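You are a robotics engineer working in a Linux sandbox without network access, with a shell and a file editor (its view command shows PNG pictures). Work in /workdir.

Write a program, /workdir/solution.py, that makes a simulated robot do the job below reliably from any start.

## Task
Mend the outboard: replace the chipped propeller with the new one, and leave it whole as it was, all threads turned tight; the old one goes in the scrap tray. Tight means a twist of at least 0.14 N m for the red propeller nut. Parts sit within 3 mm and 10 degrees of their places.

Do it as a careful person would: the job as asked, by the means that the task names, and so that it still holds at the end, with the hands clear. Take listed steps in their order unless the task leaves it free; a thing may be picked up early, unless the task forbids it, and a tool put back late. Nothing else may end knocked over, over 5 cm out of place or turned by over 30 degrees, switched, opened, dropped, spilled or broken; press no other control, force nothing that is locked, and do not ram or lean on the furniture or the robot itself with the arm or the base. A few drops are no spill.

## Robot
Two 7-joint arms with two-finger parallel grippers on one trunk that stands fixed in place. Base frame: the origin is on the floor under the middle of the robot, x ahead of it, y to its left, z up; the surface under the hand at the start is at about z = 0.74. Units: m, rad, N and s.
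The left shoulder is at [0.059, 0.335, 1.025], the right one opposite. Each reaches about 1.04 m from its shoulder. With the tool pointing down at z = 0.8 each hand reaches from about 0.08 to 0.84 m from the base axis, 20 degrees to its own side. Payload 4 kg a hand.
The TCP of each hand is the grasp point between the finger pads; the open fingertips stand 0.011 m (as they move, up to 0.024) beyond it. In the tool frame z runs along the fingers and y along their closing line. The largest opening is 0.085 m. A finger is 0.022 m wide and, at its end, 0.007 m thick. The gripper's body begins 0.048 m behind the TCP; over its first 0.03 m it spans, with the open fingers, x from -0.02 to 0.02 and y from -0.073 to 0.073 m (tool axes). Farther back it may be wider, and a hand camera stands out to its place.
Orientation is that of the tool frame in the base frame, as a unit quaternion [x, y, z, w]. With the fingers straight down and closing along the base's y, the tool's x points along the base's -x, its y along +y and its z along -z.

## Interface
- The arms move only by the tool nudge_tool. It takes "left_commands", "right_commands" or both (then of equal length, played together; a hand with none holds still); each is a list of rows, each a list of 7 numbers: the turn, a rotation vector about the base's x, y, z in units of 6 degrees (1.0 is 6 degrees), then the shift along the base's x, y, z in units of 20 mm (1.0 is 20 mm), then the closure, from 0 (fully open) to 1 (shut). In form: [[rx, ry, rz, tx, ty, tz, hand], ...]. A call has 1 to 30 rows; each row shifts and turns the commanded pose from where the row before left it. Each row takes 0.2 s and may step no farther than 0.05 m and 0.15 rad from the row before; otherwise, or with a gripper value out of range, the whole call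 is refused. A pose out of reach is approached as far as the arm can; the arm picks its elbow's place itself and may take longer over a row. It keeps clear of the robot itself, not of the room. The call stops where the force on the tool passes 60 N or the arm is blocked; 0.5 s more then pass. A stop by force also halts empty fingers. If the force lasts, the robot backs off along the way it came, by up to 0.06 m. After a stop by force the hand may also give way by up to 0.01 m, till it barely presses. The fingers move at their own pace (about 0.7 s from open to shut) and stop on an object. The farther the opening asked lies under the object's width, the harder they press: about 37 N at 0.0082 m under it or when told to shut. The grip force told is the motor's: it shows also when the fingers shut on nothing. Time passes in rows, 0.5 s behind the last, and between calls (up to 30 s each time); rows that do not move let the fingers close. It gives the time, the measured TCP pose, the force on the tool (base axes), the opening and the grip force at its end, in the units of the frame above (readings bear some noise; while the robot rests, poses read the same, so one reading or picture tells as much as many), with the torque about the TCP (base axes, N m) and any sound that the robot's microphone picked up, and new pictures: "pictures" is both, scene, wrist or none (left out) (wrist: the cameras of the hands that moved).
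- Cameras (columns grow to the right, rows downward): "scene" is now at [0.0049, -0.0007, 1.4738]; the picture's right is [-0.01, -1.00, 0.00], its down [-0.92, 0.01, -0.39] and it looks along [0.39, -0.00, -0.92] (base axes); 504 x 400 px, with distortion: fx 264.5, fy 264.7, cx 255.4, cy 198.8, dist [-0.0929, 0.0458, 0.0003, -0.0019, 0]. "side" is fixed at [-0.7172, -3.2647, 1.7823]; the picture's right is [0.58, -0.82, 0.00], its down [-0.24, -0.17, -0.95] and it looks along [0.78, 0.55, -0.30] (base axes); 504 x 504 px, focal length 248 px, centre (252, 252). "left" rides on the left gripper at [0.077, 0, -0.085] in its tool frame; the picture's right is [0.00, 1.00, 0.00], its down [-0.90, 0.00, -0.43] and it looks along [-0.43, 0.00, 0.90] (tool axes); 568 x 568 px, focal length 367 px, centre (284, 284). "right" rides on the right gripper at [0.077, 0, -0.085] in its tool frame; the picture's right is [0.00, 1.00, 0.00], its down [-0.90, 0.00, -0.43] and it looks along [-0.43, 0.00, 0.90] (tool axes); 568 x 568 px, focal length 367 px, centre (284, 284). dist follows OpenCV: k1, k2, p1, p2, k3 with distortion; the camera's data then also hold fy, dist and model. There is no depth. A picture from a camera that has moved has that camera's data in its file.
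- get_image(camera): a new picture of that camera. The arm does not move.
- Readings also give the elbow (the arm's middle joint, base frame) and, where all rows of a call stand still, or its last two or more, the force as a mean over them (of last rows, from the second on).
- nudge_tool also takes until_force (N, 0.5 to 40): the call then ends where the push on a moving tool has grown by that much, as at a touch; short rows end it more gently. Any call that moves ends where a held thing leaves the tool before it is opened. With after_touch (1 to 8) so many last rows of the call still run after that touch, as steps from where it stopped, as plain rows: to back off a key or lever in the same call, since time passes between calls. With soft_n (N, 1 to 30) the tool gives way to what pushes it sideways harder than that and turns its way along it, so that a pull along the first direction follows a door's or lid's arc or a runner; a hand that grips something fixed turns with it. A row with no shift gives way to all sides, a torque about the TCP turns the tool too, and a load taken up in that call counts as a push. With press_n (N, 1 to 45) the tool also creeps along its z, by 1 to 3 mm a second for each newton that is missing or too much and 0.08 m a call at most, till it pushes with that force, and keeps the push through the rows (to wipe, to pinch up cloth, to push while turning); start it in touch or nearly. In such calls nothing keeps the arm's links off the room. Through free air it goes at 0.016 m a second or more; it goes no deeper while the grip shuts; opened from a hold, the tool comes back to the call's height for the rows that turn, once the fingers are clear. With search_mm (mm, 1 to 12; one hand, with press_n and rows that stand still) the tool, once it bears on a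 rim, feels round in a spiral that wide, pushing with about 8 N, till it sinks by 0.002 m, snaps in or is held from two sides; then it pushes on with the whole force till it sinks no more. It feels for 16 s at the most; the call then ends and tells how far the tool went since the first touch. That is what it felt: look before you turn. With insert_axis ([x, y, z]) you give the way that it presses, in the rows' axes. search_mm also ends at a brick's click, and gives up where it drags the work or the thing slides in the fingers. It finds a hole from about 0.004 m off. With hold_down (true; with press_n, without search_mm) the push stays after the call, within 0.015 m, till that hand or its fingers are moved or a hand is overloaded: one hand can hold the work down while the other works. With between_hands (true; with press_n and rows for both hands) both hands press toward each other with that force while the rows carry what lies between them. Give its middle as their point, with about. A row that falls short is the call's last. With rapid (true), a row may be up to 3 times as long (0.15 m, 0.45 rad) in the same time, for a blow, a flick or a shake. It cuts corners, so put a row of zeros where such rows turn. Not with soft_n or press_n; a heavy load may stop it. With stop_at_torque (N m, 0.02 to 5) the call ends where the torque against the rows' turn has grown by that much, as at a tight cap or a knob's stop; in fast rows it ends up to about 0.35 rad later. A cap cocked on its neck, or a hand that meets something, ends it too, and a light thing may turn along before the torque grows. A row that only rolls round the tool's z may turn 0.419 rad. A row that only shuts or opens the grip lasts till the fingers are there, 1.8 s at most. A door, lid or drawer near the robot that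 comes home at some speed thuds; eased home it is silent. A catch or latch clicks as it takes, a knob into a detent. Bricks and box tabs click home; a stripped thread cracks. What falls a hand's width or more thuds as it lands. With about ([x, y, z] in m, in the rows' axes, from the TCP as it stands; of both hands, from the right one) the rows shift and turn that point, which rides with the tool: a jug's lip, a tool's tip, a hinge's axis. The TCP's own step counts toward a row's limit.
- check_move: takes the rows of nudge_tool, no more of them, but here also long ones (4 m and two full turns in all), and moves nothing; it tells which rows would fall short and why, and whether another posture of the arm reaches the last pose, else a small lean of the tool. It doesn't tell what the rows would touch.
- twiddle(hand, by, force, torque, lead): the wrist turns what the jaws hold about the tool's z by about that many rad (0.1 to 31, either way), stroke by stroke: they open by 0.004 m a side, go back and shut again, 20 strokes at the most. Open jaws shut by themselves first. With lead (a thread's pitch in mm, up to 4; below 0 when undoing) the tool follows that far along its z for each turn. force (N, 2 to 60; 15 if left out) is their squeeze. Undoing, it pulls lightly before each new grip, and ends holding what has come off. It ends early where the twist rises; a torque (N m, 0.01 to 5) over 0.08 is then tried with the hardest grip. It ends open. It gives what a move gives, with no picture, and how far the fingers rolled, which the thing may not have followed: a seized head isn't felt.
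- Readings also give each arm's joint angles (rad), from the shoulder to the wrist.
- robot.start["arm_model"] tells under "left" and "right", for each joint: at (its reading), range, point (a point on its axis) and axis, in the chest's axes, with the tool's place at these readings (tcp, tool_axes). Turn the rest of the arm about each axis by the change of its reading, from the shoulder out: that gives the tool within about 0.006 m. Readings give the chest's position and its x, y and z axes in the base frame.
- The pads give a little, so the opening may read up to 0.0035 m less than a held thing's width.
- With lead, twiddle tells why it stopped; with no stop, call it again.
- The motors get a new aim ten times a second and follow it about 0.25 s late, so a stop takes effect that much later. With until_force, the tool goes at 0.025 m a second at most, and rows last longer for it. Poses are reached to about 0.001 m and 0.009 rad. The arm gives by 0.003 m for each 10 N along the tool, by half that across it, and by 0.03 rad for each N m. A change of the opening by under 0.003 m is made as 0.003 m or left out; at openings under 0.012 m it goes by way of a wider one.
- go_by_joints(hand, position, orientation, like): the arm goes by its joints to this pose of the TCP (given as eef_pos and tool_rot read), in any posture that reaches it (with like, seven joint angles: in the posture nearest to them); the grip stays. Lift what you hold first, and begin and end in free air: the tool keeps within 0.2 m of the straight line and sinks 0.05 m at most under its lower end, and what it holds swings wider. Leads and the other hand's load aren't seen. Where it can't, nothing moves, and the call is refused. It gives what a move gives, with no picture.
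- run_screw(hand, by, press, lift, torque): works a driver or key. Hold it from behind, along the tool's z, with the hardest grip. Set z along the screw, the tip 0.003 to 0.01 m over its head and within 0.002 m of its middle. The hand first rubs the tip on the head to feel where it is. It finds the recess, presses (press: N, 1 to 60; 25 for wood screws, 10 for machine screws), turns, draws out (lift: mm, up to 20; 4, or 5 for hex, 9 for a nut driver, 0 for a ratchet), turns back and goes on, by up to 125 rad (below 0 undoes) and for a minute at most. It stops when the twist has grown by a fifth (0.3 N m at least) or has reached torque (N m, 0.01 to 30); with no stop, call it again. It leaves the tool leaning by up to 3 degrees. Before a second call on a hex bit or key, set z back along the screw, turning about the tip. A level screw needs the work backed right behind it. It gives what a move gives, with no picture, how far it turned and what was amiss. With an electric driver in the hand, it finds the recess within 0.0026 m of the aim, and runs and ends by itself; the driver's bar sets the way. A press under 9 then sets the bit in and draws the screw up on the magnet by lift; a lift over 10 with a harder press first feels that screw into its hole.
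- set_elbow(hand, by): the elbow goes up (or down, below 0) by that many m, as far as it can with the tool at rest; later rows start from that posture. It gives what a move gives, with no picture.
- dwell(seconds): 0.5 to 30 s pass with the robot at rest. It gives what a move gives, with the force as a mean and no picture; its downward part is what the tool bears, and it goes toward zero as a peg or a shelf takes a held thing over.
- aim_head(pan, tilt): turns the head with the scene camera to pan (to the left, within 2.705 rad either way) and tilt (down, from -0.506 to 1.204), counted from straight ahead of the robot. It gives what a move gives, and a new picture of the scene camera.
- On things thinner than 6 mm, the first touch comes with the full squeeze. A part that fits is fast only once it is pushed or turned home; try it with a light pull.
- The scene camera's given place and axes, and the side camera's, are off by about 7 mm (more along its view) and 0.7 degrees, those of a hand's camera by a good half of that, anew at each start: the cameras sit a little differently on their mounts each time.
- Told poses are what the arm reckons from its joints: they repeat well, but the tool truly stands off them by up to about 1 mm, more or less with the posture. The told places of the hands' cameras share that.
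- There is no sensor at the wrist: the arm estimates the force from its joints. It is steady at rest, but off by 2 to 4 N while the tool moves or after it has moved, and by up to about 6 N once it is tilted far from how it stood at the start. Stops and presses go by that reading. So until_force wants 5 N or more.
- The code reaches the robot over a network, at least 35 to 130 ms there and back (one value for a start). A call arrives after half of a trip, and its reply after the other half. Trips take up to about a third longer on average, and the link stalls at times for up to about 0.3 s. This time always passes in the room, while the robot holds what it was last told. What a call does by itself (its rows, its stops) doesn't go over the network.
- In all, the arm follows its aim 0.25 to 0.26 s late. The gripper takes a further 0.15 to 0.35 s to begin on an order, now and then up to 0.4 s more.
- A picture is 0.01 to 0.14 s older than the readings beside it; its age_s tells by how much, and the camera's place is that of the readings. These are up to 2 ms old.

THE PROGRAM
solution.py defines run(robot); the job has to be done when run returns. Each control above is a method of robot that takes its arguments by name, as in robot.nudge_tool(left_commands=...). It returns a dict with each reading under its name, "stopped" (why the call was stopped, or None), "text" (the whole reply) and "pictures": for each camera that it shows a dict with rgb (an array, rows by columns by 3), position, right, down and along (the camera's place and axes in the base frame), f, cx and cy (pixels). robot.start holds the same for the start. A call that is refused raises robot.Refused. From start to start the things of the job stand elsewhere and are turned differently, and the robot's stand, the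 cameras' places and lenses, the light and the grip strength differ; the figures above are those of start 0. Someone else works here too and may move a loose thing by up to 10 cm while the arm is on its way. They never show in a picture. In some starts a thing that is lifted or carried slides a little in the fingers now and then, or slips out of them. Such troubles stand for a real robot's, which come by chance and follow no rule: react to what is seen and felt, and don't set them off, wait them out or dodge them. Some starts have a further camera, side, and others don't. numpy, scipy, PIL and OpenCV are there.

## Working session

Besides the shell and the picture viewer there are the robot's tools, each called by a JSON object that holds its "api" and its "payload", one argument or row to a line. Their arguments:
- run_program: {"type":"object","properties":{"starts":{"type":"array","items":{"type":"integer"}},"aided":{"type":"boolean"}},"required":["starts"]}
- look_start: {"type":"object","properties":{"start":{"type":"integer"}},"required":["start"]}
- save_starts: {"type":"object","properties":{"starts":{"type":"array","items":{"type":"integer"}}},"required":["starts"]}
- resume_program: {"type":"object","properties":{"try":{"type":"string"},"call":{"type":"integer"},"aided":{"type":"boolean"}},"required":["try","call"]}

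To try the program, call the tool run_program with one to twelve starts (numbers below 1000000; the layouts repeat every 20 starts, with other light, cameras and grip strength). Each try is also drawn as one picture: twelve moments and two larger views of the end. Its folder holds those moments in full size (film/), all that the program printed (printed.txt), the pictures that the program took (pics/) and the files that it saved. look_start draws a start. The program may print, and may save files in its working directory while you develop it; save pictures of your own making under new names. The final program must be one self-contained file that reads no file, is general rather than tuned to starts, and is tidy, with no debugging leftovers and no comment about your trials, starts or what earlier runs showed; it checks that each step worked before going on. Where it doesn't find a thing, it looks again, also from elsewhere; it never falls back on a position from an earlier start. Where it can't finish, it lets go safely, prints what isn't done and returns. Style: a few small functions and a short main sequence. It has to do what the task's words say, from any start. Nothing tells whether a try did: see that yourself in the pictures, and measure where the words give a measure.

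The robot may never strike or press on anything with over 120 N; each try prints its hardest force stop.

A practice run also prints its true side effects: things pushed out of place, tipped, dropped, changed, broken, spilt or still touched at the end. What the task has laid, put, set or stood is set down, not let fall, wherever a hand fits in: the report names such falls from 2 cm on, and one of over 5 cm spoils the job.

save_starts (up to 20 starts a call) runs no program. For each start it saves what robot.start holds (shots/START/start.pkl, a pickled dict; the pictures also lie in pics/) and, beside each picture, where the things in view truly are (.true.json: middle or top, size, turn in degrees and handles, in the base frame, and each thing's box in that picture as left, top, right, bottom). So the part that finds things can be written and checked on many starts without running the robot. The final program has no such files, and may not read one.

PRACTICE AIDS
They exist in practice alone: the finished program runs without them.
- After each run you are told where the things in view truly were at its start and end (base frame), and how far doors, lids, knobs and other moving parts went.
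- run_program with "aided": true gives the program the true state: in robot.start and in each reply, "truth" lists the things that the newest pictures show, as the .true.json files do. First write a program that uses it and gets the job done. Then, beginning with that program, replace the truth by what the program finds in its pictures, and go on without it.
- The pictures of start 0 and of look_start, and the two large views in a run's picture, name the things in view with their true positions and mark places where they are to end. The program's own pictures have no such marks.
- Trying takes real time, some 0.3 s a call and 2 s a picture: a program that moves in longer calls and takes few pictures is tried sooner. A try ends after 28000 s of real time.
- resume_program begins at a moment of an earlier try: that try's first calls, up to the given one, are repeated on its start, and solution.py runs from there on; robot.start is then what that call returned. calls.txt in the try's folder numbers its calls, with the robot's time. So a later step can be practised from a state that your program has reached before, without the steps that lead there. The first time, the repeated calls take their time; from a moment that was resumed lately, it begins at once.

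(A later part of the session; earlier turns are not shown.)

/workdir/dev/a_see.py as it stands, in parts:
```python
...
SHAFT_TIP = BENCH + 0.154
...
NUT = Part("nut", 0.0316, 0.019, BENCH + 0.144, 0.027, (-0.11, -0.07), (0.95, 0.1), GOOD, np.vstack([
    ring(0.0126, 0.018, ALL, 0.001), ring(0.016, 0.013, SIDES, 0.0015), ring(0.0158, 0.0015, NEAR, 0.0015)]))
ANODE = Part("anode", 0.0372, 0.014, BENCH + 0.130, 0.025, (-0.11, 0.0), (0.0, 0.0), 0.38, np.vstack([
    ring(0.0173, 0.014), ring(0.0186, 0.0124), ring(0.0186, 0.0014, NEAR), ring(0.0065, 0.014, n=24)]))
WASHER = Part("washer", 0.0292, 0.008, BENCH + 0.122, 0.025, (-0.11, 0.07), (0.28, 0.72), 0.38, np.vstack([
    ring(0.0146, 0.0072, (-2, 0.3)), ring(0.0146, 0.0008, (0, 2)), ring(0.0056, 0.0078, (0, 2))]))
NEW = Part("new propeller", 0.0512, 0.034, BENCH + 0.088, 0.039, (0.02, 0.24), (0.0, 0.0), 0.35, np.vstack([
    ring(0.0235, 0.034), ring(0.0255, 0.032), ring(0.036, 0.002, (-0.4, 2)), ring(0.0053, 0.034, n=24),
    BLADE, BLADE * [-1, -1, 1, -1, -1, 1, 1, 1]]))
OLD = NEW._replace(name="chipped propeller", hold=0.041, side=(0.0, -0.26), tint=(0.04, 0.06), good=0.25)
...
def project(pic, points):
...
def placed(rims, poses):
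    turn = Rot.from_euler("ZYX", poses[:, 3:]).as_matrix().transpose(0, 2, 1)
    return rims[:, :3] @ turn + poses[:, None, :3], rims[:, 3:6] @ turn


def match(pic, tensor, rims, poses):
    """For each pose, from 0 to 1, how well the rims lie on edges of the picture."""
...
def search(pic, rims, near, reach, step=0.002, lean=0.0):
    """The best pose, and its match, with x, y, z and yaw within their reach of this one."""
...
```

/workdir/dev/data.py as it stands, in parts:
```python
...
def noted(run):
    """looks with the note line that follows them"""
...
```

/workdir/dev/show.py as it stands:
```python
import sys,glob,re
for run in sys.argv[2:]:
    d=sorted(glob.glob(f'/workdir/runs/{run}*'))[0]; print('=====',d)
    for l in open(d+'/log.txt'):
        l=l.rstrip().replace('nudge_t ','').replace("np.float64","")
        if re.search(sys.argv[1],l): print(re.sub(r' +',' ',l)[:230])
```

{"api": "run_program", "payload": {
  "starts": [21,41,121,26,60,104,79,10,33,48,45,50],
  "aided": true
}}

```text
start 21: the program ran to its end; ended at 47 s after 24 calls; force stops 0; side effects: none; picture: runs/050_start21/film.png
truly, at the start (base frame, m): new propeller middle [0.37, 0.321, 0.757], turned -53.0 degrees; brass thrust washer middle [0.423, 0.095, 0.866], turned -90.0 degrees; zinc anode middle [0.423, 0.095, 0.877], turned -90.0 degrees; red propeller nut middle [0.423, 0.095, 0.893], turned -90.0 degrees; chipped propeller middle [0.423, 0.095, 0.845], turned -90.0 degrees; scrap tray top [0.423, -0.167, 0.743], turned 90.0 degrees; scrap tray middle [0.423, -0.167, 0.755], turned -90.0 degrees; electric outboard leaflet middle [0.701, 0.107, 0.873], turned -86.0 degrees
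truly, at the end (base frame, m): new propeller middle [0.37, 0.321, 0.757], turned -53.0 degrees; brass thrust washer middle [0.423, 0.095, 0.866], turned -90.0 degrees; zinc anode middle [0.423, 0.095, 0.877], turned -90.0 degrees; red propeller nut middle [0.423, 0.095, 0.893], turned -90.0 degrees; chipped propeller middle [0.423, 0.095, 0.845], turned -90.0 degrees; scrap tray top [0.423, -0.167, 0.743], turned 90.0 degrees; scrap tray middle [0.423, -0.167, 0.755], turned -90.0 degrees; electric outboard leaflet middle [0.701, 0.107, 0.873], turned -86.0 degrees; remote receiver middle [0.563, -0.47, 0.752], turned 0.0 degrees; distributor cap middle [0.513, 0.72, 0.79], turned -90.0 degrees
ok

start 41: the program ran to its end; ended at 44 s after 17 calls; force stops 0; side effects: none; picture: runs/050_start41/film.png
truly, at the start (base frame, m): new propeller middle [0.37, 0.321, 0.757], turned -53.0 degrees; zinc anode middle [0.423, 0.095, 0.877], turned -90.0 degrees; red propeller nut middle [0.423, 0.095, 0.893], turned -90.0 degrees; chipped propeller middle [0.423, 0.095, 0.845], turned -90.0 degrees; scrap tray top [0.423, -0.167, 0.743], turned 90.0 degrees; scrap tray middle [0.423, -0.167, 0.755], turned -90.0 degrees
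truly, at the end (base frame, m): new propeller middle [0.37, 0.321, 0.757], turned -53.0 degrees; zinc anode middle [0.423, 0.095, 0.877], turned -90.0 degrees; red propeller nut middle [0.423, 0.095, 0.893], turned -90.0 degrees; chipped propeller middle [0.423, 0.095, 0.845], turned -90.0 degrees; scrap tray top [0.423, -0.167, 0.743], turned 90.0 degrees; scrap tray middle [0.423, -0.167, 0.755], turned -90.0 degrees; electric outboard leaflet middle [0.701, 0.107, 0.873], turned -86.0 degrees; remote receiver middle [0.563, -0.47, 0.752], turned 0.0 degrees; distributor cap middle [0.513, 0.72, 0.79], turned -90.0 degrees
ok

start 121: the program ran to its end; ended at 39 s after 15 calls; force stops 0; side effects: none; picture: runs/050_start121/film.png
truly, at the start (base frame, m): new propeller middle [0.37, 0.321, 0.757], turned -53.0 degrees; brass thrust washer middle [0.423, 0.095, 0.866], turned -90.0 degrees; zinc anode middle [0.423, 0.095, 0.877], turned -90.0 degrees; red propeller nut middle [0.423, 0.095, 0.893], turned -90.0 degrees; chipped propeller middle [0.423, 0.095, 0.845], turned -90.0 degrees; scrap tray top [0.423, -0.167, 0.743], turned 90.0 degrees; scrap tray middle [0.423, -0.167, 0.755], turned -90.0 degrees; electric outboard leaflet middle [0.701, 0.107, 0.873], turned -86.0 degrees
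truly, at the end (base frame, m): new propeller middle [0.37, 0.321, 0.757], turned -53.0 degrees; zinc anode middle [0.423, 0.095, 0.877], turned -90.0 degrees; red propeller nut middle [0.423, 0.095, 0.893], turned -90.0 degrees; chipped propeller middle [0.423, 0.095, 0.845], turned -90.0 degrees; scrap tray top [0.423, -0.167, 0.743], turned 90.0 degrees; scrap tray middle [0.423, -0.167, 0.755], turned -90.0 degrees; electric outboard leaflet middle [0.701, 0.107, 0.873], turned -86.0 degrees; remote receiver middle [0.563, -0.47, 0.752], turned 0.0 degrees; distributor cap middle [0.513, 0.72, 0.79], turned -90.0 degrees
ok

start 26: the program ran to its end; ended at 43 s after 17 calls; force stops 0; side effects: none; picture: runs/050_start26/film.png
truly, at the start (base frame, m): new propeller middle [0.549, 0.299, 0.757], turned -121.0 degrees; zinc anode middle [0.423, -0.005, 0.877], turned -90.0 degrees; red propeller nut middle [0.423, -0.005, 0.893], turned -90.0 degrees; chipped propeller middle [0.423, -0.005, 0.845], turned -90.0 degrees; scrap tray top [0.423, -0.267, 0.743], turned 90.0 degrees; electric outboard leaflet middle [0.612, -0.083, 0.873], turned -90.0 degrees; scrap tray middle [0.423, -0.267, 0.755], turned -90.0 degrees
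truly, at the end (base frame, m): new propeller middle [0.549, 0.299, 0.757], turned -121.0 degrees; zinc anode middle [0.423, -0.005, 0.877], turned -90.0 degrees; red propeller nut middle [0.423, -0.005, 0.893], turned -90.0 degrees; chipped propeller middle [0.423, -0.005, 0.845], turned -90.0 degrees; scrap tray top [0.423, -0.267, 0.743], turned 90.0 degrees; distributor cap middle [0.513, 0.62, 0.79], turned -90.0 degrees; scrap tray middle [0.423, -0.267, 0.755], turned -90.0 degrees; remote receiver middle [0.563, -0.57, 0.752], turned 0.0 degrees; electric outboard leaflet middle [0.612, -0.083, 0.873], turned -90.0 degrees
ok

start 60: the program ran to its end; ended at 42 s after 19 calls; force stops 0; side effects: none; picture: runs/050_start60/film.png
truly, at the start (base frame, m): new propeller middle [0.459, 0.179, 0.757], turned 160.0 degrees; zinc anode middle [0.423, -0.055, 0.877], turned -90.0 degrees; red propeller nut middle [0.423, -0.055, 0.893], turned -90.0 degrees; chipped propeller middle [0.423, -0.055, 0.845], turned -90.0 degrees; scrap tray top [0.423, -0.317, 0.743], turned 90.0 degrees; scrap tray middle [0.423, -0.317, 0.755], turned -90.0 degrees
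truly, at the end (base frame, m): new propeller middle [0.459, 0.179, 0.757], turned 160.0 degrees; zinc anode middle [0.423, -0.055, 0.877], turned -90.0 degrees; red propeller nut middle [0.423, -0.055, 0.893], turned -90.0 degrees; chipped propeller middle [0.423, -0.055, 0.845], turned -90.0 degrees; scrap tray top [0.423, -0.317, 0.743], turned 90.0 degrees; distributor cap middle [0.513, 0.57, 0.79], turned -90.0 degrees; scrap tray middle [0.423, -0.317, 0.755], turned -90.0 degrees; remote receiver middle [0.563, -0.62, 0.752], turned 0.0 degrees; distributor shaft middle [0.554, 0.725, 0.793], turned -90.0 degrees
ok

start 104: the program ran to its end; ended at 35 s after 17 calls; force stops 0; side effects: none; picture: runs/050_start104/film.png
truly, at the start (base frame, m): new propeller middle [0.571, 0.337, 0.757], turned 121.0 degrees; brass thrust washer middle [0.473, 0.095, 0.866], turned -90.0 degrees; zinc anode middle [0.473, 0.095, 0.877], turned -90.0 degrees; red propeller nut middle [0.473, 0.095, 0.893], turned -90.0 degrees; chipped propeller middle [0.473, 0.095, 0.845], turned -90.0 degrees; scrap tray top [0.473, -0.167, 0.743], turned 90.0 degrees; scrap tray middle [0.473, -0.167, 0.755], turned -90.0 degrees
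truly, at the end (base frame, m): new propeller middle [0.571, 0.337, 0.757], turned 121.0 degrees; brass thrust washer middle [0.473, 0.095, 0.866], turned -90.0 degrees; zinc anode middle [0.473, 0.095, 0.877], turned -90.0 degrees; red propeller nut middle [0.473, 0.095, 0.893], turned -90.0 degrees; chipped propeller middle [0.473, 0.095, 0.845], turned -90.0 degrees; scrap tray top [0.473, -0.167, 0.743], turned 90.0 degrees; scrap tray middle [0.473, -0.167, 0.755], turned -90.0 degrees; distributor cap middle [0.563, 0.72, 0.79], turned -90.0 degrees; remote receiver middle [0.613, -0.47, 0.752], turned 0.0 degrees; decoy wing middle [0.366, -0.56, 0.759], turned 0.0 degrees
ok

start 79: the program ran to its end; ended at 47 s after 17 calls; force stops 0; side effects: none; picture: runs/050_start79/film.png
truly, at the start (base frame, m): new propeller middle [0.457, 0.106, 0.757], turned 162.0 degrees; brass thrust washer middle [0.473, -0.105, 0.866], turned -90.0 degrees; zinc anode middle [0.473, -0.105, 0.877], turned -90.0 degrees; red propeller nut middle [0.473, -0.105, 0.893], turned -90.0 degrees; chipped propeller middle [0.473, -0.105, 0.845], turned -90.0 degrees; scrap tray top [0.473, -0.367, 0.743], turned 90.0 degrees; scrap tray middle [0.473, -0.367, 0.755], turned -90.0 degrees; electric outboard leaflet middle [0.726, -0.198, 0.873], turned -83.0 degrees
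truly, at the end (base frame, m): new propeller middle [0.457, 0.106, 0.757], turned 162.0 degrees; zinc anode middle [0.473, -0.105, 0.877], turned -90.0 degrees; red propeller nut middle [0.473, -0.105, 0.893], turned -90.0 degrees; chipped propeller middle [0.473, -0.105, 0.845], turned -90.0 degrees; scrap tray top [0.473, -0.367, 0.743], turned 90.0 degrees; distributor cap middle [0.563, 0.52, 0.79], turned -90.0 degrees; scrap tray middle [0.473, -0.367, 0.755], turned -90.0 degrees; distributor shaft middle [0.604, 0.675, 0.793], turned -90.0 degrees; remote receiver middle [0.613, -0.67, 0.752], turned 0.0 degrees
ok

start 10: the program ran to its end; ended at 35 s after 18 calls; force stops 0; side effects: none; picture: runs/050_start10/film.png
truly, at the start (base frame, m): new propeller middle [0.562, 0.213, 0.757], turned 18.0 degrees; brass thrust washer middle [0.473, -0.105, 0.866], turned -90.0 degrees; zinc anode middle [0.473, -0.105, 0.877], turned -90.0 degrees; red propeller nut middle [0.473, -0.105, 0.893], turned -90.0 degrees; chipped propeller middle [0.473, -0.105, 0.845], turned -90.0 degrees; scrap tray top [0.473, -0.367, 0.743], turned 90.0 degrees; scrap tray middle [0.473, -0.367, 0.755], turned -90.0 degrees; electric outboard leaflet middle [0.726, -0.161, 0.873], turned -90.0 degrees
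truly, at the end (base frame, m): new propeller middle [0.562, 0.213, 0.757], turned 18.0 degrees; brass thrust washer middle [0.473, -0.105, 0.866], turned -90.0 degrees; zinc anode middle [0.473, -0.105, 0.877], turned -90.0 degrees; red propeller nut middle [0.473, -0.105, 0.893], turned -90.0 degrees; chipped propeller middle [0.473, -0.105, 0.845], turned -90.0 degrees; scrap tray top [0.473, -0.367, 0.743], turned 90.0 degrees; distributor cap middle [0.563, 0.52, 0.79], turned -90.0 degrees; scrap tray middle [0.473, -0.367, 0.755], turned -90.0 degrees; distributor shaft middle [0.604, 0.675, 0.793], turned -90.0 degrees; remote receiver middle [0.613, -0.67, 0.752], turned 0.0 degrees; decoy wing middle [0.366, -0.76, 0.759], turned 0.0 degrees
ok

start 33: the program ran to its end; ended at 44 s after 19 calls; force stops 0; side effects: none; picture: runs/050_start33/film.png
truly, at the start (base frame, m): new propeller middle [0.567, 0.21, 0.757], turned 163.0 degrees; brass thrust washer middle [0.423, -0.105, 0.866], turned -90.0 degrees; zinc anode middle [0.423, -0.105, 0.877], turned -90.0 degrees; red propeller nut middle [0.423, -0.105, 0.893], turned -90.0 degrees; chipped propeller middle [0.423, -0.105, 0.845], turned -90.0 degrees; scrap tray top [0.423, -0.367, 0.743], turned 90.0 degrees; scrap tray middle [0.423, -0.367, 0.755], turned -90.0 degrees; electric outboard leaflet middle [0.698, -0.161, 0.873], turned -86.0 degrees
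truly, at the end (base frame, m): new propeller middle [0.567, 0.21, 0.757], turned 163.0 degrees; zinc anode middle [0.423, -0.105, 0.877], turned -90.0 degrees; red propeller nut middle [0.423, -0.105, 0.893], turned -90.0 degrees; chipped propeller middle [0.423, -0.105, 0.845], turned -90.0 degrees; scrap tray top [0.423, -0.367, 0.743], turned 90.0 degrees; distributor cap middle [0.513, 0.52, 0.79], turned -90.0 degrees; scrap tray middle [0.423, -0.367, 0.755], turned -90.0 degrees; distributor shaft middle [0.554, 0.675, 0.793], turned -90.0 degrees; remote receiver middle [0.563, -0.67, 0.752], turned 0.0 degrees
ok

start 48: the program ran to its end; ended at 39 s after 20 calls; force stops 0; side effects: none; picture: runs/050_start48/film.png
truly, at the start (base frame, m): new propeller middle [0.471, 0.16, 0.757], turned -113.0 degrees; brass thrust washer middle [0.523, -0.055, 0.866], turned -90.0 degrees; zinc anode middle [0.523, -0.055, 0.877], turned -90.0 degrees; red propeller nut middle [0.523, -0.055, 0.893], turned -90.0 degrees; chipped propeller middle [0.523, -0.055, 0.845], turned -90.0 degrees; scrap tray top [0.523, -0.317, 0.743], turned 90.0 degrees; scrap tray middle [0.523, -0.317, 0.755], turned -90.0 degrees; electric outboard leaflet middle [0.769, 0.006, 0.873], turned -104.0 degrees
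truly, at the end (base frame, m): new propeller middle [0.471, 0.16, 0.757], turned -113.0 degrees; brass thrust washer middle [0.523, -0.055, 0.866], turned -90.0 degrees; zinc anode middle [0.523, -0.055, 0.877], turned -90.0 degrees; red propeller nut middle [0.523, -0.055, 0.893], turned -90.0 degrees; chipped propeller middle [0.523, -0.055, 0.845], turned -90.0 degrees; scrap tray top [0.523, -0.317, 0.743], turned 90.0 degrees; distributor cap middle [0.613, 0.57, 0.79], turned -90.0 degrees; scrap tray middle [0.523, -0.317, 0.755], turned -90.0 degrees; decoy wing middle [0.416, -0.71, 0.759], turned 0.0 degrees
ok

start 45: the program ran to its end; ended at 35 s after 18 calls; force stops 0; side effects: none; picture: runs/050_start45/film.png
truly, at the start (base frame, m): new propeller middle [0.459, 0.261, 0.757], turned -121.0 degrees; zinc anode middle [0.423, -0.005, 0.877], turned -90.0 degrees; red propeller nut middle [0.423, -0.005, 0.893], turned -90.0 degrees; chipped propeller middle [0.423, -0.005, 0.845], turned -90.0 degrees; scrap tray top [0.423, -0.267, 0.743], turned 90.0 degrees; scrap tray middle [0.423, -0.267, 0.755], turned -90.0 degrees; electric outboard leaflet middle [0.707, -0.093, 0.873], turned -87.0 degrees
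truly, at the end (base frame, m): new propeller middle [0.459, 0.261, 0.757], turned -121.0 degrees; zinc anode middle [0.423, -0.005, 0.877], turned -90.0 degrees; red propeller nut middle [0.423, -0.005, 0.893], turned -90.0 degrees; chipped propeller middle [0.423, -0.005, 0.845], turned -90.0 degrees; scrap tray top [0.423, -0.267, 0.743], turned 90.0 degrees; distributor cap middle [0.513, 0.62, 0.79], turned -90.0 degrees; scrap tray middle [0.423, -0.267, 0.755], turned -90.0 degrees; remote receiver middle [0.563, -0.57, 0.752], turned 0.0 degrees
ok

start 50: the program ran to its end; ended at 21 s after 12 calls; force stops 0; side effects: none; picture: runs/050_start50/film.png
truly, at the start (base frame, m): new propeller middle [0.562, 0.213, 0.757], turned 18.0 degrees; brass thrust washer middle [0.473, -0.105, 0.866], turned -90.0 degrees; zinc anode middle [0.473, -0.105, 0.877], turned -90.0 degrees; red propeller nut middle [0.473, -0.105, 0.893], turned -90.0 degrees; chipped propeller middle [0.473, -0.105, 0.845], turned -90.0 degrees; scrap tray top [0.473, -0.367, 0.743], turned 90.0 degrees; scrap tray middle [0.473, -0.367, 0.755], turned -90.0 degrees; electric outboard leaflet middle [0.726, -0.161, 0.873], turned -90.0 degrees
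truly, at the end (base frame, m): new propeller middle [0.562, 0.213, 0.757], turned 18.0 degrees; zinc anode middle [0.473, -0.105, 0.877], turned -90.0 degrees; red propeller nut middle [0.473, -0.105, 0.893], turned -90.0 degrees; chipped propeller middle [0.473, -0.105, 0.845], turned -90.0 degrees; scrap tray top [0.473, -0.367, 0.743], turned 90.0 degrees; distributor cap middle [0.563, 0.52, 0.79], turned -90.0 degrees; scrap tray middle [0.473, -0.367, 0.755], turned -90.0 degrees; distributor shaft middle [0.604, 0.675, 0.793], turned -90.0 degrees; remote receiver middle [0.613, -0.67, 0.752], turned 0.0 degrees
ok
```

```bash
cd /workdir/dev; python3 show.py "want|right|STOP|leant" 050_start21 050_start60 050_start121 | cut -c1-170; grep -h -E "leant|STOP" ../runs/050_*/log.txt | head; grep -h "   right" ../runs/050_*/log.txt; grep -h cord ../runs/050_*/log.txt; python3 - <<'E'
import glob,re,numpy as np
W=[]
for f in glob.glob('/workdir/runs/050_*/log.txt'):
    for l in open(f):
        if l.startswith('   want'):
            a,b,c=[np.array(x.split(),float) for x in re.findall(r'\[([^\]]*)\]',l)]
            W.append((np.abs(a-b)[:4].max(),f.split('/')[3],l.strip()[:170]))
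for w in sorted(W)[-6:]: print(w)
E
```

```text
===== /workdir/runs/050_start21
 right [-0.648 0.283 -1.103 1.581 0.255 1.429 2.166]
 want [ 2.24 -1.03 1.24 1.71 0.97 1.77 1.4 ] got [ 2.23 -1.01 1.26 1.71 0.96 1.75 1.42] cost [107. 16. 3. 1. 1.] togo 9.72 207029
 want [ 2.63 -0.95 1.16 1.66 0.88 1.84 1.4 ] got [ 2.59 -0.88 1.24 1.66 0.83 1.76 1.47] cost [1. 1. 1. 1. 1.] togo 9.49 207029
 want [ 2.67 -0.82 1.63 1.13 0.86 1.82 1.4 ] got [ 2.66 -0.84 1.61 1.13 0.87 1.83 1.4 ] cost [1. 1. 1. 1. 1.] togo 9.2 207029
 want [ 2.69 -0.32 2.07 1.37 0.28 1.61 1.4 ] got [ 2.64 -0.36 1.96 1.37 0.33 1.63 1.35] cost [ 1. 4. 25. 87. 67.] togo 2.62 207029
 want [ 2.68 -0.14 2.21 1.52 0.11 1.54 1.4 ] got [ 2.57 -0.16 2.05 1.52 0.15 1.55 1.35] cost [67. 46. 26. 12. 5.] togo 1.36 207029
 want [ 2.12 0.02 1.84 1.53 -0.02 1.61 1.4 ] got [ 2.38 0.01 2.1 1.53 -0.01 1.61 1.4 ] cost [5. 3. 2. 1. 1.] togo 1.19 207029
 want [ 1.82 0.12 1.61 1.51 -0.12 1.64 1.4 ] got [ 1.82 0.08 1.56 1.51 -0.08 1.63 1.35] cost [1. 1. 1. 1. 1.] togo 1.15 207029
 want [ 1.31 0.11 0.96 1.42 -0.09 1.66 1.4 ] got [ 1.28 0.11 0.92 1.42 -0.09 1.66 1.39] cost [1. 1. 1. 1. 1.] togo 1.06 207029
 want [ 0.88 0.18 0.51 1.43 -0.09 1.55 1.4 ] got [ 0.88 0.18 0.51 1.43 -0.09 1.55 1.4 ] cost [1. 1. 1. 1. 1.] togo 0.97 207029
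 want [ 0.59 0.33 0.03 1.22 -0.01 1.59 1.4 ] got [ 0.59 0.33 0.03 1.22 -0.01 1.59 1.4 ] cost [1. 1. 1. 1. 1.] togo 0.87 207029
 want [ 0.27 0.49 -0.58 1.09 0.26 1.63 1.4 ] got [ 0.28 0.49 -0.57 1.09 0.26 1.63 1.4 ] cost [1. 1. 1. 1. 1.] togo 0.76 207029
 want [-0.01 0.72 -1.24 1.28 0.68 1.59 1.4 ] got [-0.01 0.72 -1.24 1.28 0.67 1.58 1.4 ] cost [1. 1. 1. 1. 1.] togo 0.58 207029
 want [-0.42 0.91 -1.73 1.53 0.9 1.72 1.4 ] got [-0.43 0.88 -1.7 1.53 0.87 1.69 1.43] cost [1. 1. 1. 1. 1.] togo 0.35 207029
 want [-0.87 0.99 -1.91 1.7 0.94 1.78 1.4 ] got [-0.89 0.96 -1.88 1.7 0.92 1.74 1.43] cost [1. 1. 1. 1. 1.] togo 0.08 207029
 want [-0.93 0.9 -1.71 1.72 0.89 1.59 1.4 ] got [-0.94 0.87 -1.68 1.72 0.87 1.56 1.43] cost [1. 1. 2. 2. 3.] togo 0.0 207029
===== /workdir/runs/050_start60
 right [-1.096 0.325 -1.196 1.574 0.307 1.449 2.525]
 want [ 0.96 0.15 0.18 1.34 -0.03 1.65 1.4 ] got [ 0.96 0.16 0.19 1.34 -0.03 1.65 1.4 ] cost [1513. 1030. 613. 333. 214.] togo 12.02 78085
 want [ 1.33 0.24 0.65 1.35 -0.15 1.59 1.4 ] got [ 1.27 0.24 0.57 1.35 -0.13 1.59 1.38] cost [214. 138. 78. 40. 20.] togo 2.11 78085
 want [ 1.22 0.45 0.95 1.23 -0.37 1.63 1.4 ] got [ 1.18 0.44 0.87 1.23 -0.33 1.62 1.37] cost [20. 10. 5. 3. 2.] togo 1.43 78085
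 want [ 0.73 0.66 0.6 0.77 -0.36 1.78 1.4 ] got [ 0.71 0.66 0.54 0.76 -0.33 1.78 1.38] cost [2. 2. 2. 2. 1.] togo 0.98 78085
 want [ 0.26 0.72 -0.07 0.76 0.05 1.66 1.4 ] got [ 0.26 0.72 -0.09 0.76 0.05 1.66 1.4 ] cost [1. 1. 1. 1. 1.] togo 0.68 78085
 want [-0.02 0.8 -0.8 0.66 0.56 1.82 1.4 ] got [-0.01 0.8 -0.77 0.65 0.54 1.82 1.41] cost [1. 1. 1. 1. 1.] togo 0.5 78085
 want [-0.34 0.78 -1.08 0.97 0.68 1.7 1.4 ] got [-0.34 0.77 -1.06 0.97 0.66 1.69 1.41] cost [1. 1. 1. 1. 1.] togo 0.33 78085
 want [-0.62 0.74 -1.5 1.26 0.75 1.75 1.4 ] got [-0.62 0.71 -1.46 1.26 0.72 1.73 1.42] cost [1. 1. 1. 1. 1.] togo 0.19 78085
 want [-0.88 0.85 -1.67 1.48 0.86 1.71 1.4 ] got [-0.88 0.83 -1.63 1.48 0.83 1.68 1.43] cost [1. 1. 1. 1. 1.] togo 0.06 78085
 want [-0.93 0.9 -1.71 1.72 0.89 1.59 1.4 ] got [-0.94 0.87 -1.69 1.72 0.87 1.56 1.42] cost [1. 1. 1. 1. 1.] togo 0.0 78085
===== /workdir/runs/050_start121
 right [-0.649 0.284 -1.105 1.578 0.255 1.433 2.173]
 want [ 0.56 0.46 0.22 1.18 -0.1 1.51 1.4 ] got [ 0.55 0.46 0.2 1.18 -0.08 1.51 1.39] cost [2. 1. 1. 1. 1.] togo 0.84 197348
 want [ 0.37 0.53 -0.33 0.96 0.16 1.67 1.4 ] got [ 0.37 0.54 -0.33 0.95 0.17 1.68 1.4 ] cost [1. 1. 1. 1. 1.] togo 0.75 197348
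 want [ 0.15 0.59 -0.93 1.07 0.47 1.68 1.4 ] got [ 0.15 0.58 -0.9 1.07 0.44 1.67 1.42] cost [1. 1. 1. 1. 1.] togo 0.65 197348
 want [-0.1 0.8 -1.41 1.45 0.79 1.54 1.4 ] got [-0.1 0.78 -1.37 1.45 0.76 1.52 1.42] cost [1. 1. 1. 1. 1.] togo 0.49 197348
 want [-0.54 0.9 -1.91 1.71 0.84 1.75 1.4 ] got [-0.55 0.87 -1.89 1.7 0.82 1.72 1.43] cost [1. 1. 1. 1. 1.] togo 0.27 197348
 want [-0.93 0.9 -1.71 1.72 0.89 1.59 1.4 ] got [-0.94 0.87 -1.68 1.72 0.87 1.56 1.42] cost [1. 1. 2. 2. 2.] togo 0.0 197348
   right [-1.18   0.363 -1.189  1.541  0.34   1.463  2.621]
   right [-0.639  0.288 -1.1    1.576  0.258  1.436  2.162]
   right [-0.649  0.284 -1.105  1.578  0.255  1.433  2.173]
   right [-0.648  0.283 -1.103  1.581  0.255  1.429  2.166]
   right [-0.887  0.241 -1.023  1.597  0.209  1.422  2.485]
   right [-1.129  0.323 -1.087  1.543  0.29   1.445  2.672]
   right [-0.634  0.288 -1.094  1.574  0.258  1.44   2.168]
   right [-0.911  0.255 -1.066  1.593  0.227  1.426  2.463]
   right [-1.089  0.316 -1.18   1.578  0.295  1.445  2.532]
   right [-1.208  0.4   -1.262  1.538  0.377  1.48   2.576]
   right [-1.096  0.325 -1.196  1.574  0.307  1.449  2.525]
   right [-1.18   0.375 -1.199  1.536  0.346  1.47   2.608]
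   nut [ 0.46770383 -0.10439611] cord [-0.238  0.4  ]
   nut [0.46960689 0.09382045] cord [-0.25   0.388]
   nut [0.42144634 0.09348809] cord [-0.254  0.383]
   nut [0.41995942 0.09466393] cord [-0.248  0.397]
   nut [ 0.42201441 -0.00480814] cord [-0.252  0.389]
   nut [ 0.42028474 -0.10280722] cord [-0.25   0.395]
   nut [0.42063018 0.09354922] cord [-0.245  0.401]
   nut [ 0.41950655 -0.00413159] cord [-0.245  0.398]
   nut [ 0.51825666 -0.05439323] cord [-0.247  0.392]
   nut [ 0.47306363 -0.10306783] cord [-0.257  0.388]
   nut [ 0.42085818 -0.05651718] cord [-0.248  0.39 ]
   nut [ 0.47138794 -0.10339346] cord [-0.241  0.401]
(np.float64(0.10000000000000009), '050_start41', 'want [-1.06 -0.15 -1.04  1.57 -0.13  1.64  1.4 ] got [-0.96 -0.12 -0.98  1.57 -0.11  1.64  1.36] cost [1. 1. 1. 1. 1.] togo 1.26 208552')
(np.float64(0.10999999999999988), '050_start21', 'want [ 2.69 -0.32  2.07  1.37  0.28  1.61  1.4 ] got [ 2.64 -0.36  1.96  1.37  0.33  1.63  1.35] cost [ 1.  4. 25. 87. 67.] togo 2.62 207029')
(np.float64(0.11000000000000004), '050_start41', 'want [ 0.18  0.05 -0.45  1.62  0.02  1.48  1.4 ] got [ 0.07  0.05 -0.56  1.62  0.03  1.48  1.39] cost [1. 1. 1. 1. 1.] togo 1.04 208552')
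(np.float64(0.12), '050_start33', 'want [ 1.44  0.26  0.86  1.28 -0.19  1.68  1.4 ] got [ 1.37  0.25  0.74  1.28 -0.16  1.68  1.36] cost [1498.  808.  411.  193.   86.] togo 4.3 75069')
(np.float64(0.16000000000000014), '050_start21', 'want [ 2.68 -0.14  2.21  1.52  0.11  1.54  1.4 ] got [ 2.57 -0.16  2.05  1.52  0.15  1.55  1.35] cost [67. 46. 26. 12.  5.] togo 1.36 207029')
(np.float64(0.26), '050_start21', 'want [ 2.12  0.02  1.84  1.53 -0.02  1.61  1.4 ] got [ 2.38  0.01  2.1   1.53 -0.01  1.61  1.4 ] cost [5. 3. 2. 1. 1.] togo 1.19 207029')
```

```bash
cd /workdir/dev; grep -n -E "tighten|twiddle|underside|fit nut|^The|Stopped" ../runs/044_start35/log.txt | tail -42 | head -22 | sed 's/  */ /g' | cut -c1-250; echo; grep -h "tighten nut" ../runs/044_*/log.txt ../runs/034_*/log.txt | awk '{print $3}' | sort | uniq -c | xargs; for r in ../runs/044_*; do echo $r $(grep -h "tighten nut" $r/log.txt | awk '{print $3}' | xargs); done
```

```text
375:The nut: it does not get tight on its seat.
390:#315 t1319 twiddle r {'by': -25, 'force': 30, 'lead': -1.5, 'torque': 0.6} [0.4217, -0.0538, 0.9184] [65.9 -0.2 -0.1] F [0.0, -0.3, -0.7] w 0.0471 0.0 E 1.3282 ['fingers rolled: -13.614', 'strokes: 5']
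392:#317 t1357 twiddle r {'by': -25, 'force': 30, 'lead': -1.5, 'torque': 0.6} [0.4215, -0.055, 0.924] [65.8 -0.4 -0.2] F [0.1, -1.7, -1.9] w 0.0315 36.6 E 1.321 STOP it has come off its thread and is still held ['fingers rolled: -6.283', 'strokes: 3
401: underside 0.8917
402:#325 t1378 twiddle r {'by': 5, 'force': 30, 'lead': 1.5, 'torque': 0.25} [0.4209, -0.0559, 0.9164] [73.4 -0.1 -0.1] F [-0.5, -1.8, -1.0] w 0.0471 0.1 E 1.3961 ['fingers rolled: 4.992', 'strokes: 2']
405: tighten nut 0.55 tcp [-0.1 -0.8 25.9] z 0.8893 yaw -47.0 tilt 0.0 col True (0.11, -1.13) err ([-1.2, 2.2, -2.2], 'yaw', -16.0, 'tilt', 0)
406:#328 t1445 twiddle r {'by': 25, 'force': 30, 'lead': 1.5, 'torque': 0.25} [0.4211, -0.0553, 0.9105] [ 3.2 -0.2 -0.7] F [-0.9, -0.9, 0.1] w 0.0471 0.1 E 1.329 ['fingers rolled: 13.788', 'strokes: 5']
409: tighten nut 0.33 tcp [ 0.1 -0.1 29.2] z 0.8862 yaw 11.0 tilt 0.0 col True (0.13, -1.32) err ([-1.2, 2.2, -2.3], 'yaw', -86.0, 'tilt', 0)
410:The nut: it does not get tight on its seat.
426:#344 t1548 twiddle r {'by': -25, 'force': 30, 'lead': -1.5, 'torque': 0.6} [0.4217, -0.0543, 0.9184] [65.2 -0.4 0.7] F [-0.5, -1.1, -1.3] w 0.0471 0.2 E 1.3259 ['fingers rolled: -13.614', 'strokes: 5']
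428:#346 t1584 twiddle r {'by': -25, 'force': 30, 'lead': -1.5, 'torque': 0.6} [0.4216, -0.0539, 0.9231] [64.8 -0.3 0.1] F [0.0, -1.1, -0.8] w 0.0315 35.9 E 1.3219 STOP it has come off its thread and is still held ['fingers rolled: -6.283', 'strokes:
438: underside 0.8923
439:#355 t1606 twiddle r {'by': 5, 'force': 30, 'lead': 1.5, 'torque': 0.25} [0.421, -0.055, 0.9161] [73.4 0.2 -0. ] F [-1.2, 0.4, -1.2] w 0.0471 0.1 E 1.395 ['fingers rolled: 4.992', 'strokes: 2']
442: tighten nut 0.52 tcp [-0.3 -0.5 25.9] z 0.8892 yaw 73.0 tilt 0.0 col True (0.11, -1.14) err ([-1.2, 2.2, -2.3], 'yaw', -16.0, 'tilt', 0)
443:#358 t1674 twiddle r {'by': 25, 'force': 30, 'lead': 1.5, 'torque': 0.25} [0.4207, -0.0552, 0.9104] [ 3.4 0.7 -0.1] F [0.9, 0.2, -0.7] w 0.0471 0.1 E 1.3339 ['fingers rolled: 13.788', 'strokes: 5']
446: tighten nut 0.3 tcp [ 0. 0.1 28.9] z 0.8866 yaw -48.0 tilt 0.0 col True (0.13, -1.32) err ([-1.2, 2.2, -1.9], 'yaw', -85.0, 'tilt', 0)
447:The nut: it does not get tight on its seat.
462:#373 t1775 twiddle r {'by': -25, 'force': 30, 'lead': -1.5, 'torque': 0.6} [0.4218, -0.0535, 0.9184] [66.7 0.5 -0.6] F [0.8, -1.0, 0.4] w 0.0471 0.1 E 1.3249 ['fingers rolled: -13.614', 'strokes: 5']
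464:#375 t1813 twiddle r {'by': -25, 'force': 30, 'lead': -1.5, 'torque': 0.6} [0.4219, -0.0534, 0.9238] [66.7 -0.1 0.1] F [1.0, -1.0, -0.8] w 0.0315 35.3 E 1.3171 STOP it has come off its thread and is still held ['fingers rolled: -6.283', 'strokes:
473: underside 0.892
474:#383 t1834 twiddle r {'by': 5, 'force': 30, 'lead': 1.5, 'torque': 0.25} [0.4213, -0.0545, 0.9168] [73.7 0.2 0.1] F [1.0, -0.1, 0.0] w 0.0471 0.0 E 1.395 ['fingers rolled: 4.992', 'strokes: 2']
478: tighten nut 0.51 tcp [-0.4 0.5 25.8] z 0.8889 yaw -47.0 tilt 0.0 col True (0.12, -1.13) err ([-1.2, 2.2, -2.6], 'yaw', -17.0, 'tilt', 0)

1 0.3 2 0.33 2 0.34 2 0.35 1 0.36 1 0.47 3 0.51 1 0.52 3 0.53 5 0.54 2 0.55 2 0.56 1 0.57 2 0.58 4 0.59 6 0.6 3 0.61 4 0.62 5 0.63 3 0.64 1 0.65 1 0.66 1 0.69
../runs/044_start20 0.62 0.66 0.62 0.59
../runs/044_start21
../runs/044_start22 0.69 0.65 0.62 0.63
../runs/044_start23 0.63 0.61 0.6 0.54
../runs/044_start24 0.61 0.6 0.63 0.54
../runs/044_start30 0.59 0.51 0.51 0.55
../runs/044_start31 0.64 0.64 0.62 0.59
../runs/044_start33 0.47 0.58 0.6 0.54
../runs/044_start34 0.56 0.56 0.57 0.6
../runs/044_start35 0.54 0.34 0.54 0.33 0.53 0.36 0.55 0.33 0.52 0.3 0.51 0.35 0.53 0.34 0.53 0.35
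../runs/044_start36 0.63 0.64 0.61 0.6
../runs/044_start39 0.59 0.63 0.6 0.58
```

```bash
cd /workdir/dev; cat > t18.py <<'E'
import sys,numpy as np
np.set_printoptions(suppress=True,linewidth=200,precision=2)
from a_see import *
from data import *
from PIL import Image, ImageDraw
N=[p for p in noted('044_start35') if p['what']=='tighten'][:2]
ims=[]
for p in N:
    T=p['T']['propnut']
    for reach in ((0,0,0.012,0),(0.004,0.004,0.012,0)):
        pose,sc=search(p,NUT.rims,np.r_[p['shaft'],NUT.seat,0,0,0],reach)
        print(p['n'],reach,round(sc,2),((pose[:3]+[0,0,0.0095]-T[0])*1000).round(1),T, p['age_s'] if 'age_s' in p else '')
        pts=project(p,placed(NUT.rims,pose[None])[0][0]); c=pts.mean(0).astype(int)
        im=Image.fromarray(p['rgb']).crop((c[0]-90,c[1]-90,c[0]+90,c[1]+90)).resize((540,540),Image.LANCZOS); d=ImageDraw.Draw(im)
        for u,v in (pts-c+90.5)*3: d.ellipse((u-1,v-1,u+1,v+1),fill=(0,255,0))
        ims.append(im)
W=Image.new('RGB',(1080,1080))
for k,im in enumerate(ims): W.paste(im,(k%2*540,k//2*540))
W.save('/tmp/a.png')
E
python3 t18.py
```

```text
243 (0, 0, 0.012, 0) 0.55 [-1.2  2.2 -2.2] (array([ 0.42, -0.06,  0.9 ]), -17.0, 0) 0.028
243 (0.004, 0.004, 0.012, 0) 0.58 [-1.7  1.1 -0.7] (array([ 0.42, -0.06,  0.9 ]), -17.0, 0) 0.028
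246 (0, 0, 0.012, 0) 0.33 [-1.2  2.2 -2.1] (array([ 0.42, -0.06,  0.9 ]), -86.0, 0) 0.049
246 (0.004, 0.004, 0.012, 0) 0.64 [-1.6  0.6 -1.7] (array([ 0.42, -0.06,  0.9 ]), -86.0, 0) 0.049
```

View /tmp/a.png

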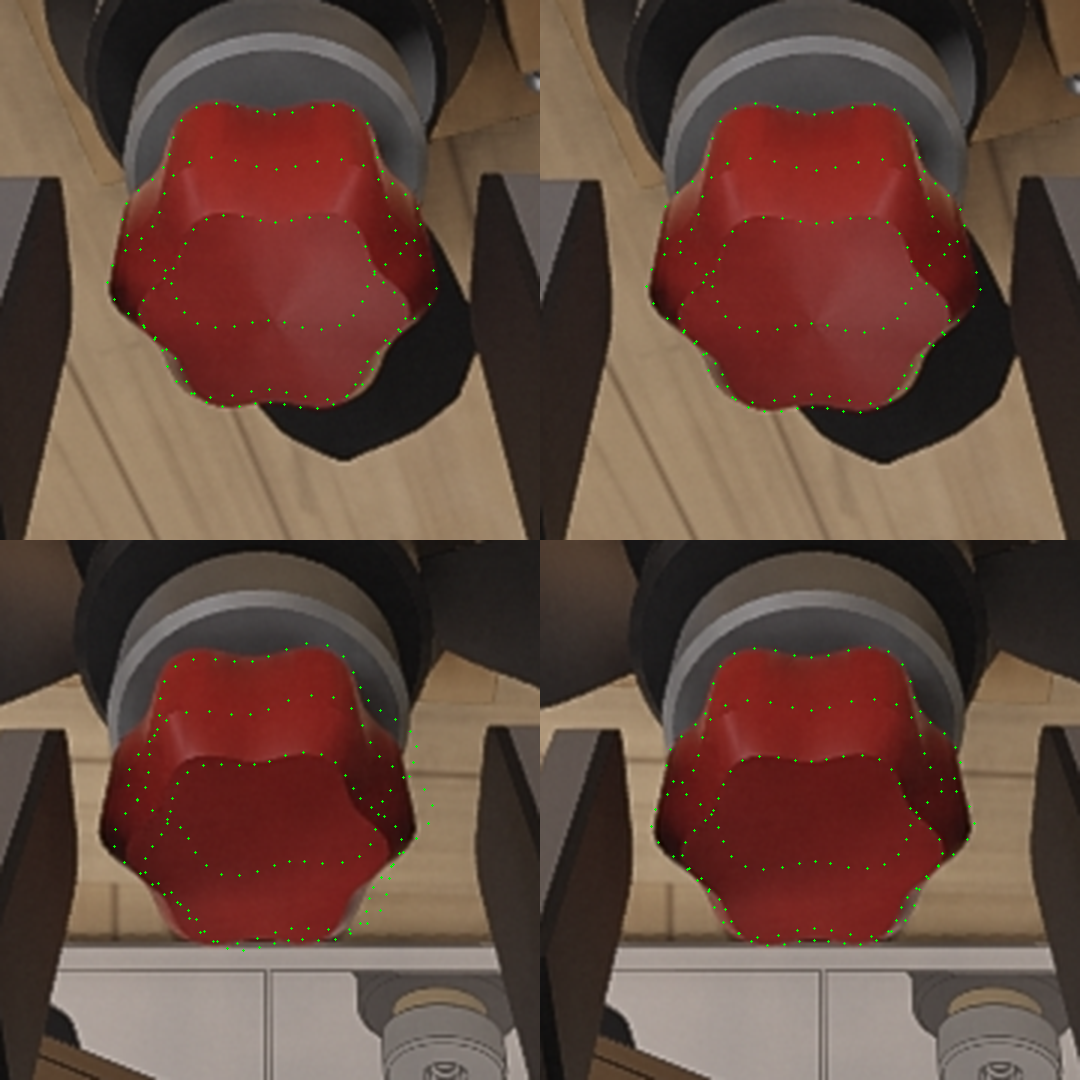

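```bash
cd /workdir/dev; cat > t19.py <<'E'
import sys,glob,numpy as np,pickle
np.set_printoptions(suppress=True,linewidth=200,precision=1)
from a_see import *
from data import *
from multiprocessing import Pool
PARTS={p.name:p for p in (NUT,ANODE,WASHER,NEW,OLD)}
KEY={'nut':'propnut','anode':'zincano','washer':'thruwas','new propeller':'newpro','chipped propeller':'chippro'}
def one(run):
    out=[]
    try: N=noted(run)
    except Exception as e: return out
    for p in N:
        if p['what'] not in('tighten','on_shaft'): continue
        part=PARTS[p['part']]; T=p['T'].get(KEY[p['part']])
        if T is None or np.linalg.norm(T[0][:2]-p['shaft'])>0.01: continue
        row=[run,p['what'],part.name,T[0][2]-part.height/2-part.seat]
        for r in (0,0.002):
            pose,sc=search(p,part.rims,np.r_[p['shaft'],part.seat,0,0,0],(r,r,0.012 if p['what']=='tighten' else SHAFT_TIP-part.seat+0.002,0))
            row+=[sc,pose[2]+part.height/2-T[0][2]]
        out.append(row)
    return out
runs=[r.split('/')[-1] for r in sorted(glob.glob('/workdir/runs/044_*')+glob.glob('/workdir/runs/034_*'))]
with Pool(2) as P: R=sum(P.map(one,runs),[])
pickle.dump(R,open('/tmp/t19.pkl','wb'))
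for key in sorted({(r[1],r[2]) for r in R}):
    A=np.array([r[3:] for r in R if (r[1],r[2])==key])
    print(key,len(A))
    for k in (1,3): print('   score',np.quantile(A[:,k],[0,.1,.5]).round(2).tolist(),'zerr',np.quantile(A[:,k+1],[0,.1,.5,.9,1])*1000)
A=np.array([r[3:] for r in R if r[1]=='tighten' and r[3]<0.001]); print('seated', len(A),np.sort(A[:,2])*1000,np.sort(A[:,4])*1000)
E
OMP_NUM_THREADS=1 timeout 550 python3 t19.py
```

```text
('on_shaft', 'anode') 23
   score [0.45, 0.47, 0.5] zerr [-0.5 -0.2  0.7  1.3  2.1]
   score [0.45, 0.48, 0.52] zerr [0.7 1.1 1.7 2.4 2.8]
('on_shaft', 'chipped propeller') 13
   score [0.37, 0.39, 0.43] zerr [-1.   0.3  1.   1.8  2.4]
   score [0.41, 0.42, 0.44] zerr [0.2 0.3 1.2 1.6 2.3]
('on_shaft', 'new propeller') 11
   score [0.45, 0.45, 0.48] zerr [0.8 1.2 1.6 2.  2.8]
   score [0.5, 0.52, 0.54] zerr [-0.9 -0.8 -0.3  0.2  0.4]
('on_shaft', 'nut') 18
   score [0.48, 0.48, 0.54] zerr [-1.3 -0.9  0.5  1.   1.1]
   score [0.54, 0.55, 0.57] zerr [-0.9 -0.7 -0.   0.6  1. ]
('on_shaft', 'washer') 22
   score [0.55, 0.57, 0.61] zerr [-0.5 -0.3  0.4  0.9  1.7]
   score [0.57, 0.6, 0.64] zerr [-1.2  1.2  1.8  2.9  4.2]
('tighten', 'nut') 56
   score [0.31, 0.34, 0.58] zerr [-2.5 -2.3 -0.3  0.7  1.7]
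   score [0.55, 0.58, 0.63] zerr [-2.3 -1.8 -0.5  0.5  1. ]
seated 10 [-0.7 -0.3 -0.2 -0.1  0.1  0.1  0.2  0.6  0.7  1.7] [-0.8 -0.   0.2  0.2  0.3  0.6  0.7  0.7  0.8  1. ]
```

```bash
cd /workdir/dev; python3 - <<'E'
import glob,re,collections,numpy as np
S=collections.defaultdict(list)
for f in glob.glob('/workdir/runs/0[34]*/log.txt'):
    if not re.search('/(034|044|031|032|033|030)_',f): continue
    for l in open(f):
        m=re.match(r'   (\w+) (nut|anode|washer|new propeller|chipped propeller) ([\d.]+) tcp .* z ([\d.]+) .*col (\w+) \(([-\d.]+), ([-\d.]+)\) err (.*)',l)
        if m:
            e=re.match(r'\(\[([^\]]*)\]',m[8]); good=e and np.abs(np.array(e[1].split(','),float)).max()<12
            S[m[1],m[2],'shaft' if float(m[4])>0.8 else 'bench',bool(good)].append((float(m[3]),m[5]=='True',float(m[6])))
for k in sorted(S):
    A=np.array(S[k]); s=np.sort(A[:,0])
    print(k,len(A),(s[:5] if k[3] else s[-5:]).tolist(),'colfail',int((A[:,1]==0).sum()),'off',np.sort(A[:,2])[-3:].tolist() if k[3] else '')
E
```

```text
('grasp', 'anode', 'bench', True) 13 [0.36, 0.37, 0.38, 0.41, 0.42] colfail 0 off [0.04, 0.06, 0.1]
('grasp', 'anode', 'shaft', True) 12 [0.45, 0.47, 0.47, 0.47, 0.48] colfail 0 off [0.05, 0.06, 0.09]
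('grasp', 'chipped propeller', 'shaft', True) 13 [0.27, 0.32, 0.33, 0.33, 0.33] colfail 0 off [0.05, 0.05, 0.07]
('grasp', 'new propeller', 'bench', False) 1 [0.15] colfail 0 off 
('grasp', 'new propeller', 'bench', True) 12 [0.56, 0.57, 0.57, 0.57, 0.59] colfail 0 off [0.09, 0.09, 0.12]
('grasp', 'nut', 'bench', False) 1 [0.22] colfail 1 off 
('grasp', 'nut', 'bench', True) 11 [0.48, 0.48, 0.49, 0.49, 0.5] colfail 0 off [0.13, 0.15, 0.15]
('grasp', 'nut', 'shaft', True) 18 [0.52, 0.53, 0.54, 0.54, 0.54] colfail 0 off [0.15, 0.16, 0.16]
('grasp', 'washer', 'bench', True) 12 [0.65, 0.68, 0.68, 0.69, 0.69] colfail 0 off [0.06, 0.08, 0.09]
('grasp', 'washer', 'shaft', True) 11 [0.57, 0.6, 0.61, 0.61, 0.61] colfail 0 off [0.06, 0.09, 0.11]
('in_hand', 'anode', 'shaft', True) 11 [0.49, 0.54, 0.54, 0.55, 0.55] colfail 0 off [0.06, 0.07, 0.1]
('in_hand', 'chipped propeller', 'shaft', True) 11 [0.38, 0.38, 0.38, 0.38, 0.38] colfail 1 off [0.06, 0.15, 0.24]
('in_hand', 'new propeller', 'shaft', True) 11 [0.63, 0.63, 0.66, 0.68, 0.68] colfail 0 off [0.06, 0.08, 0.11]
('in_hand', 'nut', 'shaft', True) 18 [0.57, 0.58, 0.58, 0.59, 0.59] colfail 0 off [0.07, 0.07, 0.09]
('in_hand', 'washer', 'shaft', True) 11 [0.61, 0.64, 0.65, 0.65, 0.66] colfail 0 off [0.07, 0.07, 0.08]
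('locate', 'anode', 'bench', True) 13 [0.55, 0.58, 0.58, 0.58, 0.59] colfail 0 off [0.04, 0.05, 0.08]
('locate', 'new propeller', 'bench', True) 13 [0.49, 0.5, 0.5, 0.54, 0.54] colfail 0 off [0.13, 0.17, 0.18]
('locate', 'nut', 'bench', True) 12 [0.55, 0.55, 0.56, 0.57, 0.58] colfail 0 off [0.05, 0.07, 0.11]
('locate', 'washer', 'bench', True) 12 [0.61, 0.62, 0.63, 0.64, 0.65] colfail 0 off [0.09, 0.11, 0.13]
('on_shaft', 'anode', 'shaft', True) 23 [0.45, 0.45, 0.46, 0.47, 0.47] colfail 0 off [0.06, 0.08, 0.08]
('on_shaft', 'chipped propeller', 'shaft', True) 13 [0.37, 0.38, 0.39, 0.41, 0.42] colfail 0 off [0.05, 0.06, 0.08]
('on_shaft', 'new propeller', 'shaft', True) 11 [0.45, 0.45, 0.47, 0.47, 0.48] colfail 0 off [0.21, 0.21, 0.22]
('on_shaft', 'nut', 'shaft', True) 18 [0.48, 0.48, 0.49, 0.49, 0.5] colfail 0 off [0.14, 0.15, 0.15]
('on_shaft', 'washer', 'shaft', True) 22 [0.55, 0.56, 0.57, 0.58, 0.58] colfail 0 off [0.1, 0.13, 0.13]
('sight', 'nut', 'shaft', True) 110 [0.46, 0.46, 0.46, 0.49, 0.5] colfail 0 off [0.25, 0.26, 0.26]
('stands', 'anode', 'bench', True) 11 [0.48, 0.5, 0.51, 0.51, 0.51] colfail 0 off [0.04, 0.06, 0.09]
('stands', 'chipped propeller', 'bench', True) 11 [0.46, 0.46, 0.47, 0.47, 0.47] colfail 0 off [0.04, 0.06, 0.06]
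('stands', 'nut', 'bench', True) 11 [0.5, 0.51, 0.52, 0.52, 0.53] colfail 0 off [0.08, 0.08, 0.09]
('stands', 'washer', 'bench', True) 11 [0.66, 0.66, 0.67, 0.68, 0.69] colfail 0 off [0.07, 0.09, 0.11]
('tighten', 'nut', 'shaft', True) 56 [0.3, 0.33, 0.33, 0.34, 0.34] colfail 0 off [0.15, 0.15, 0.16]
```

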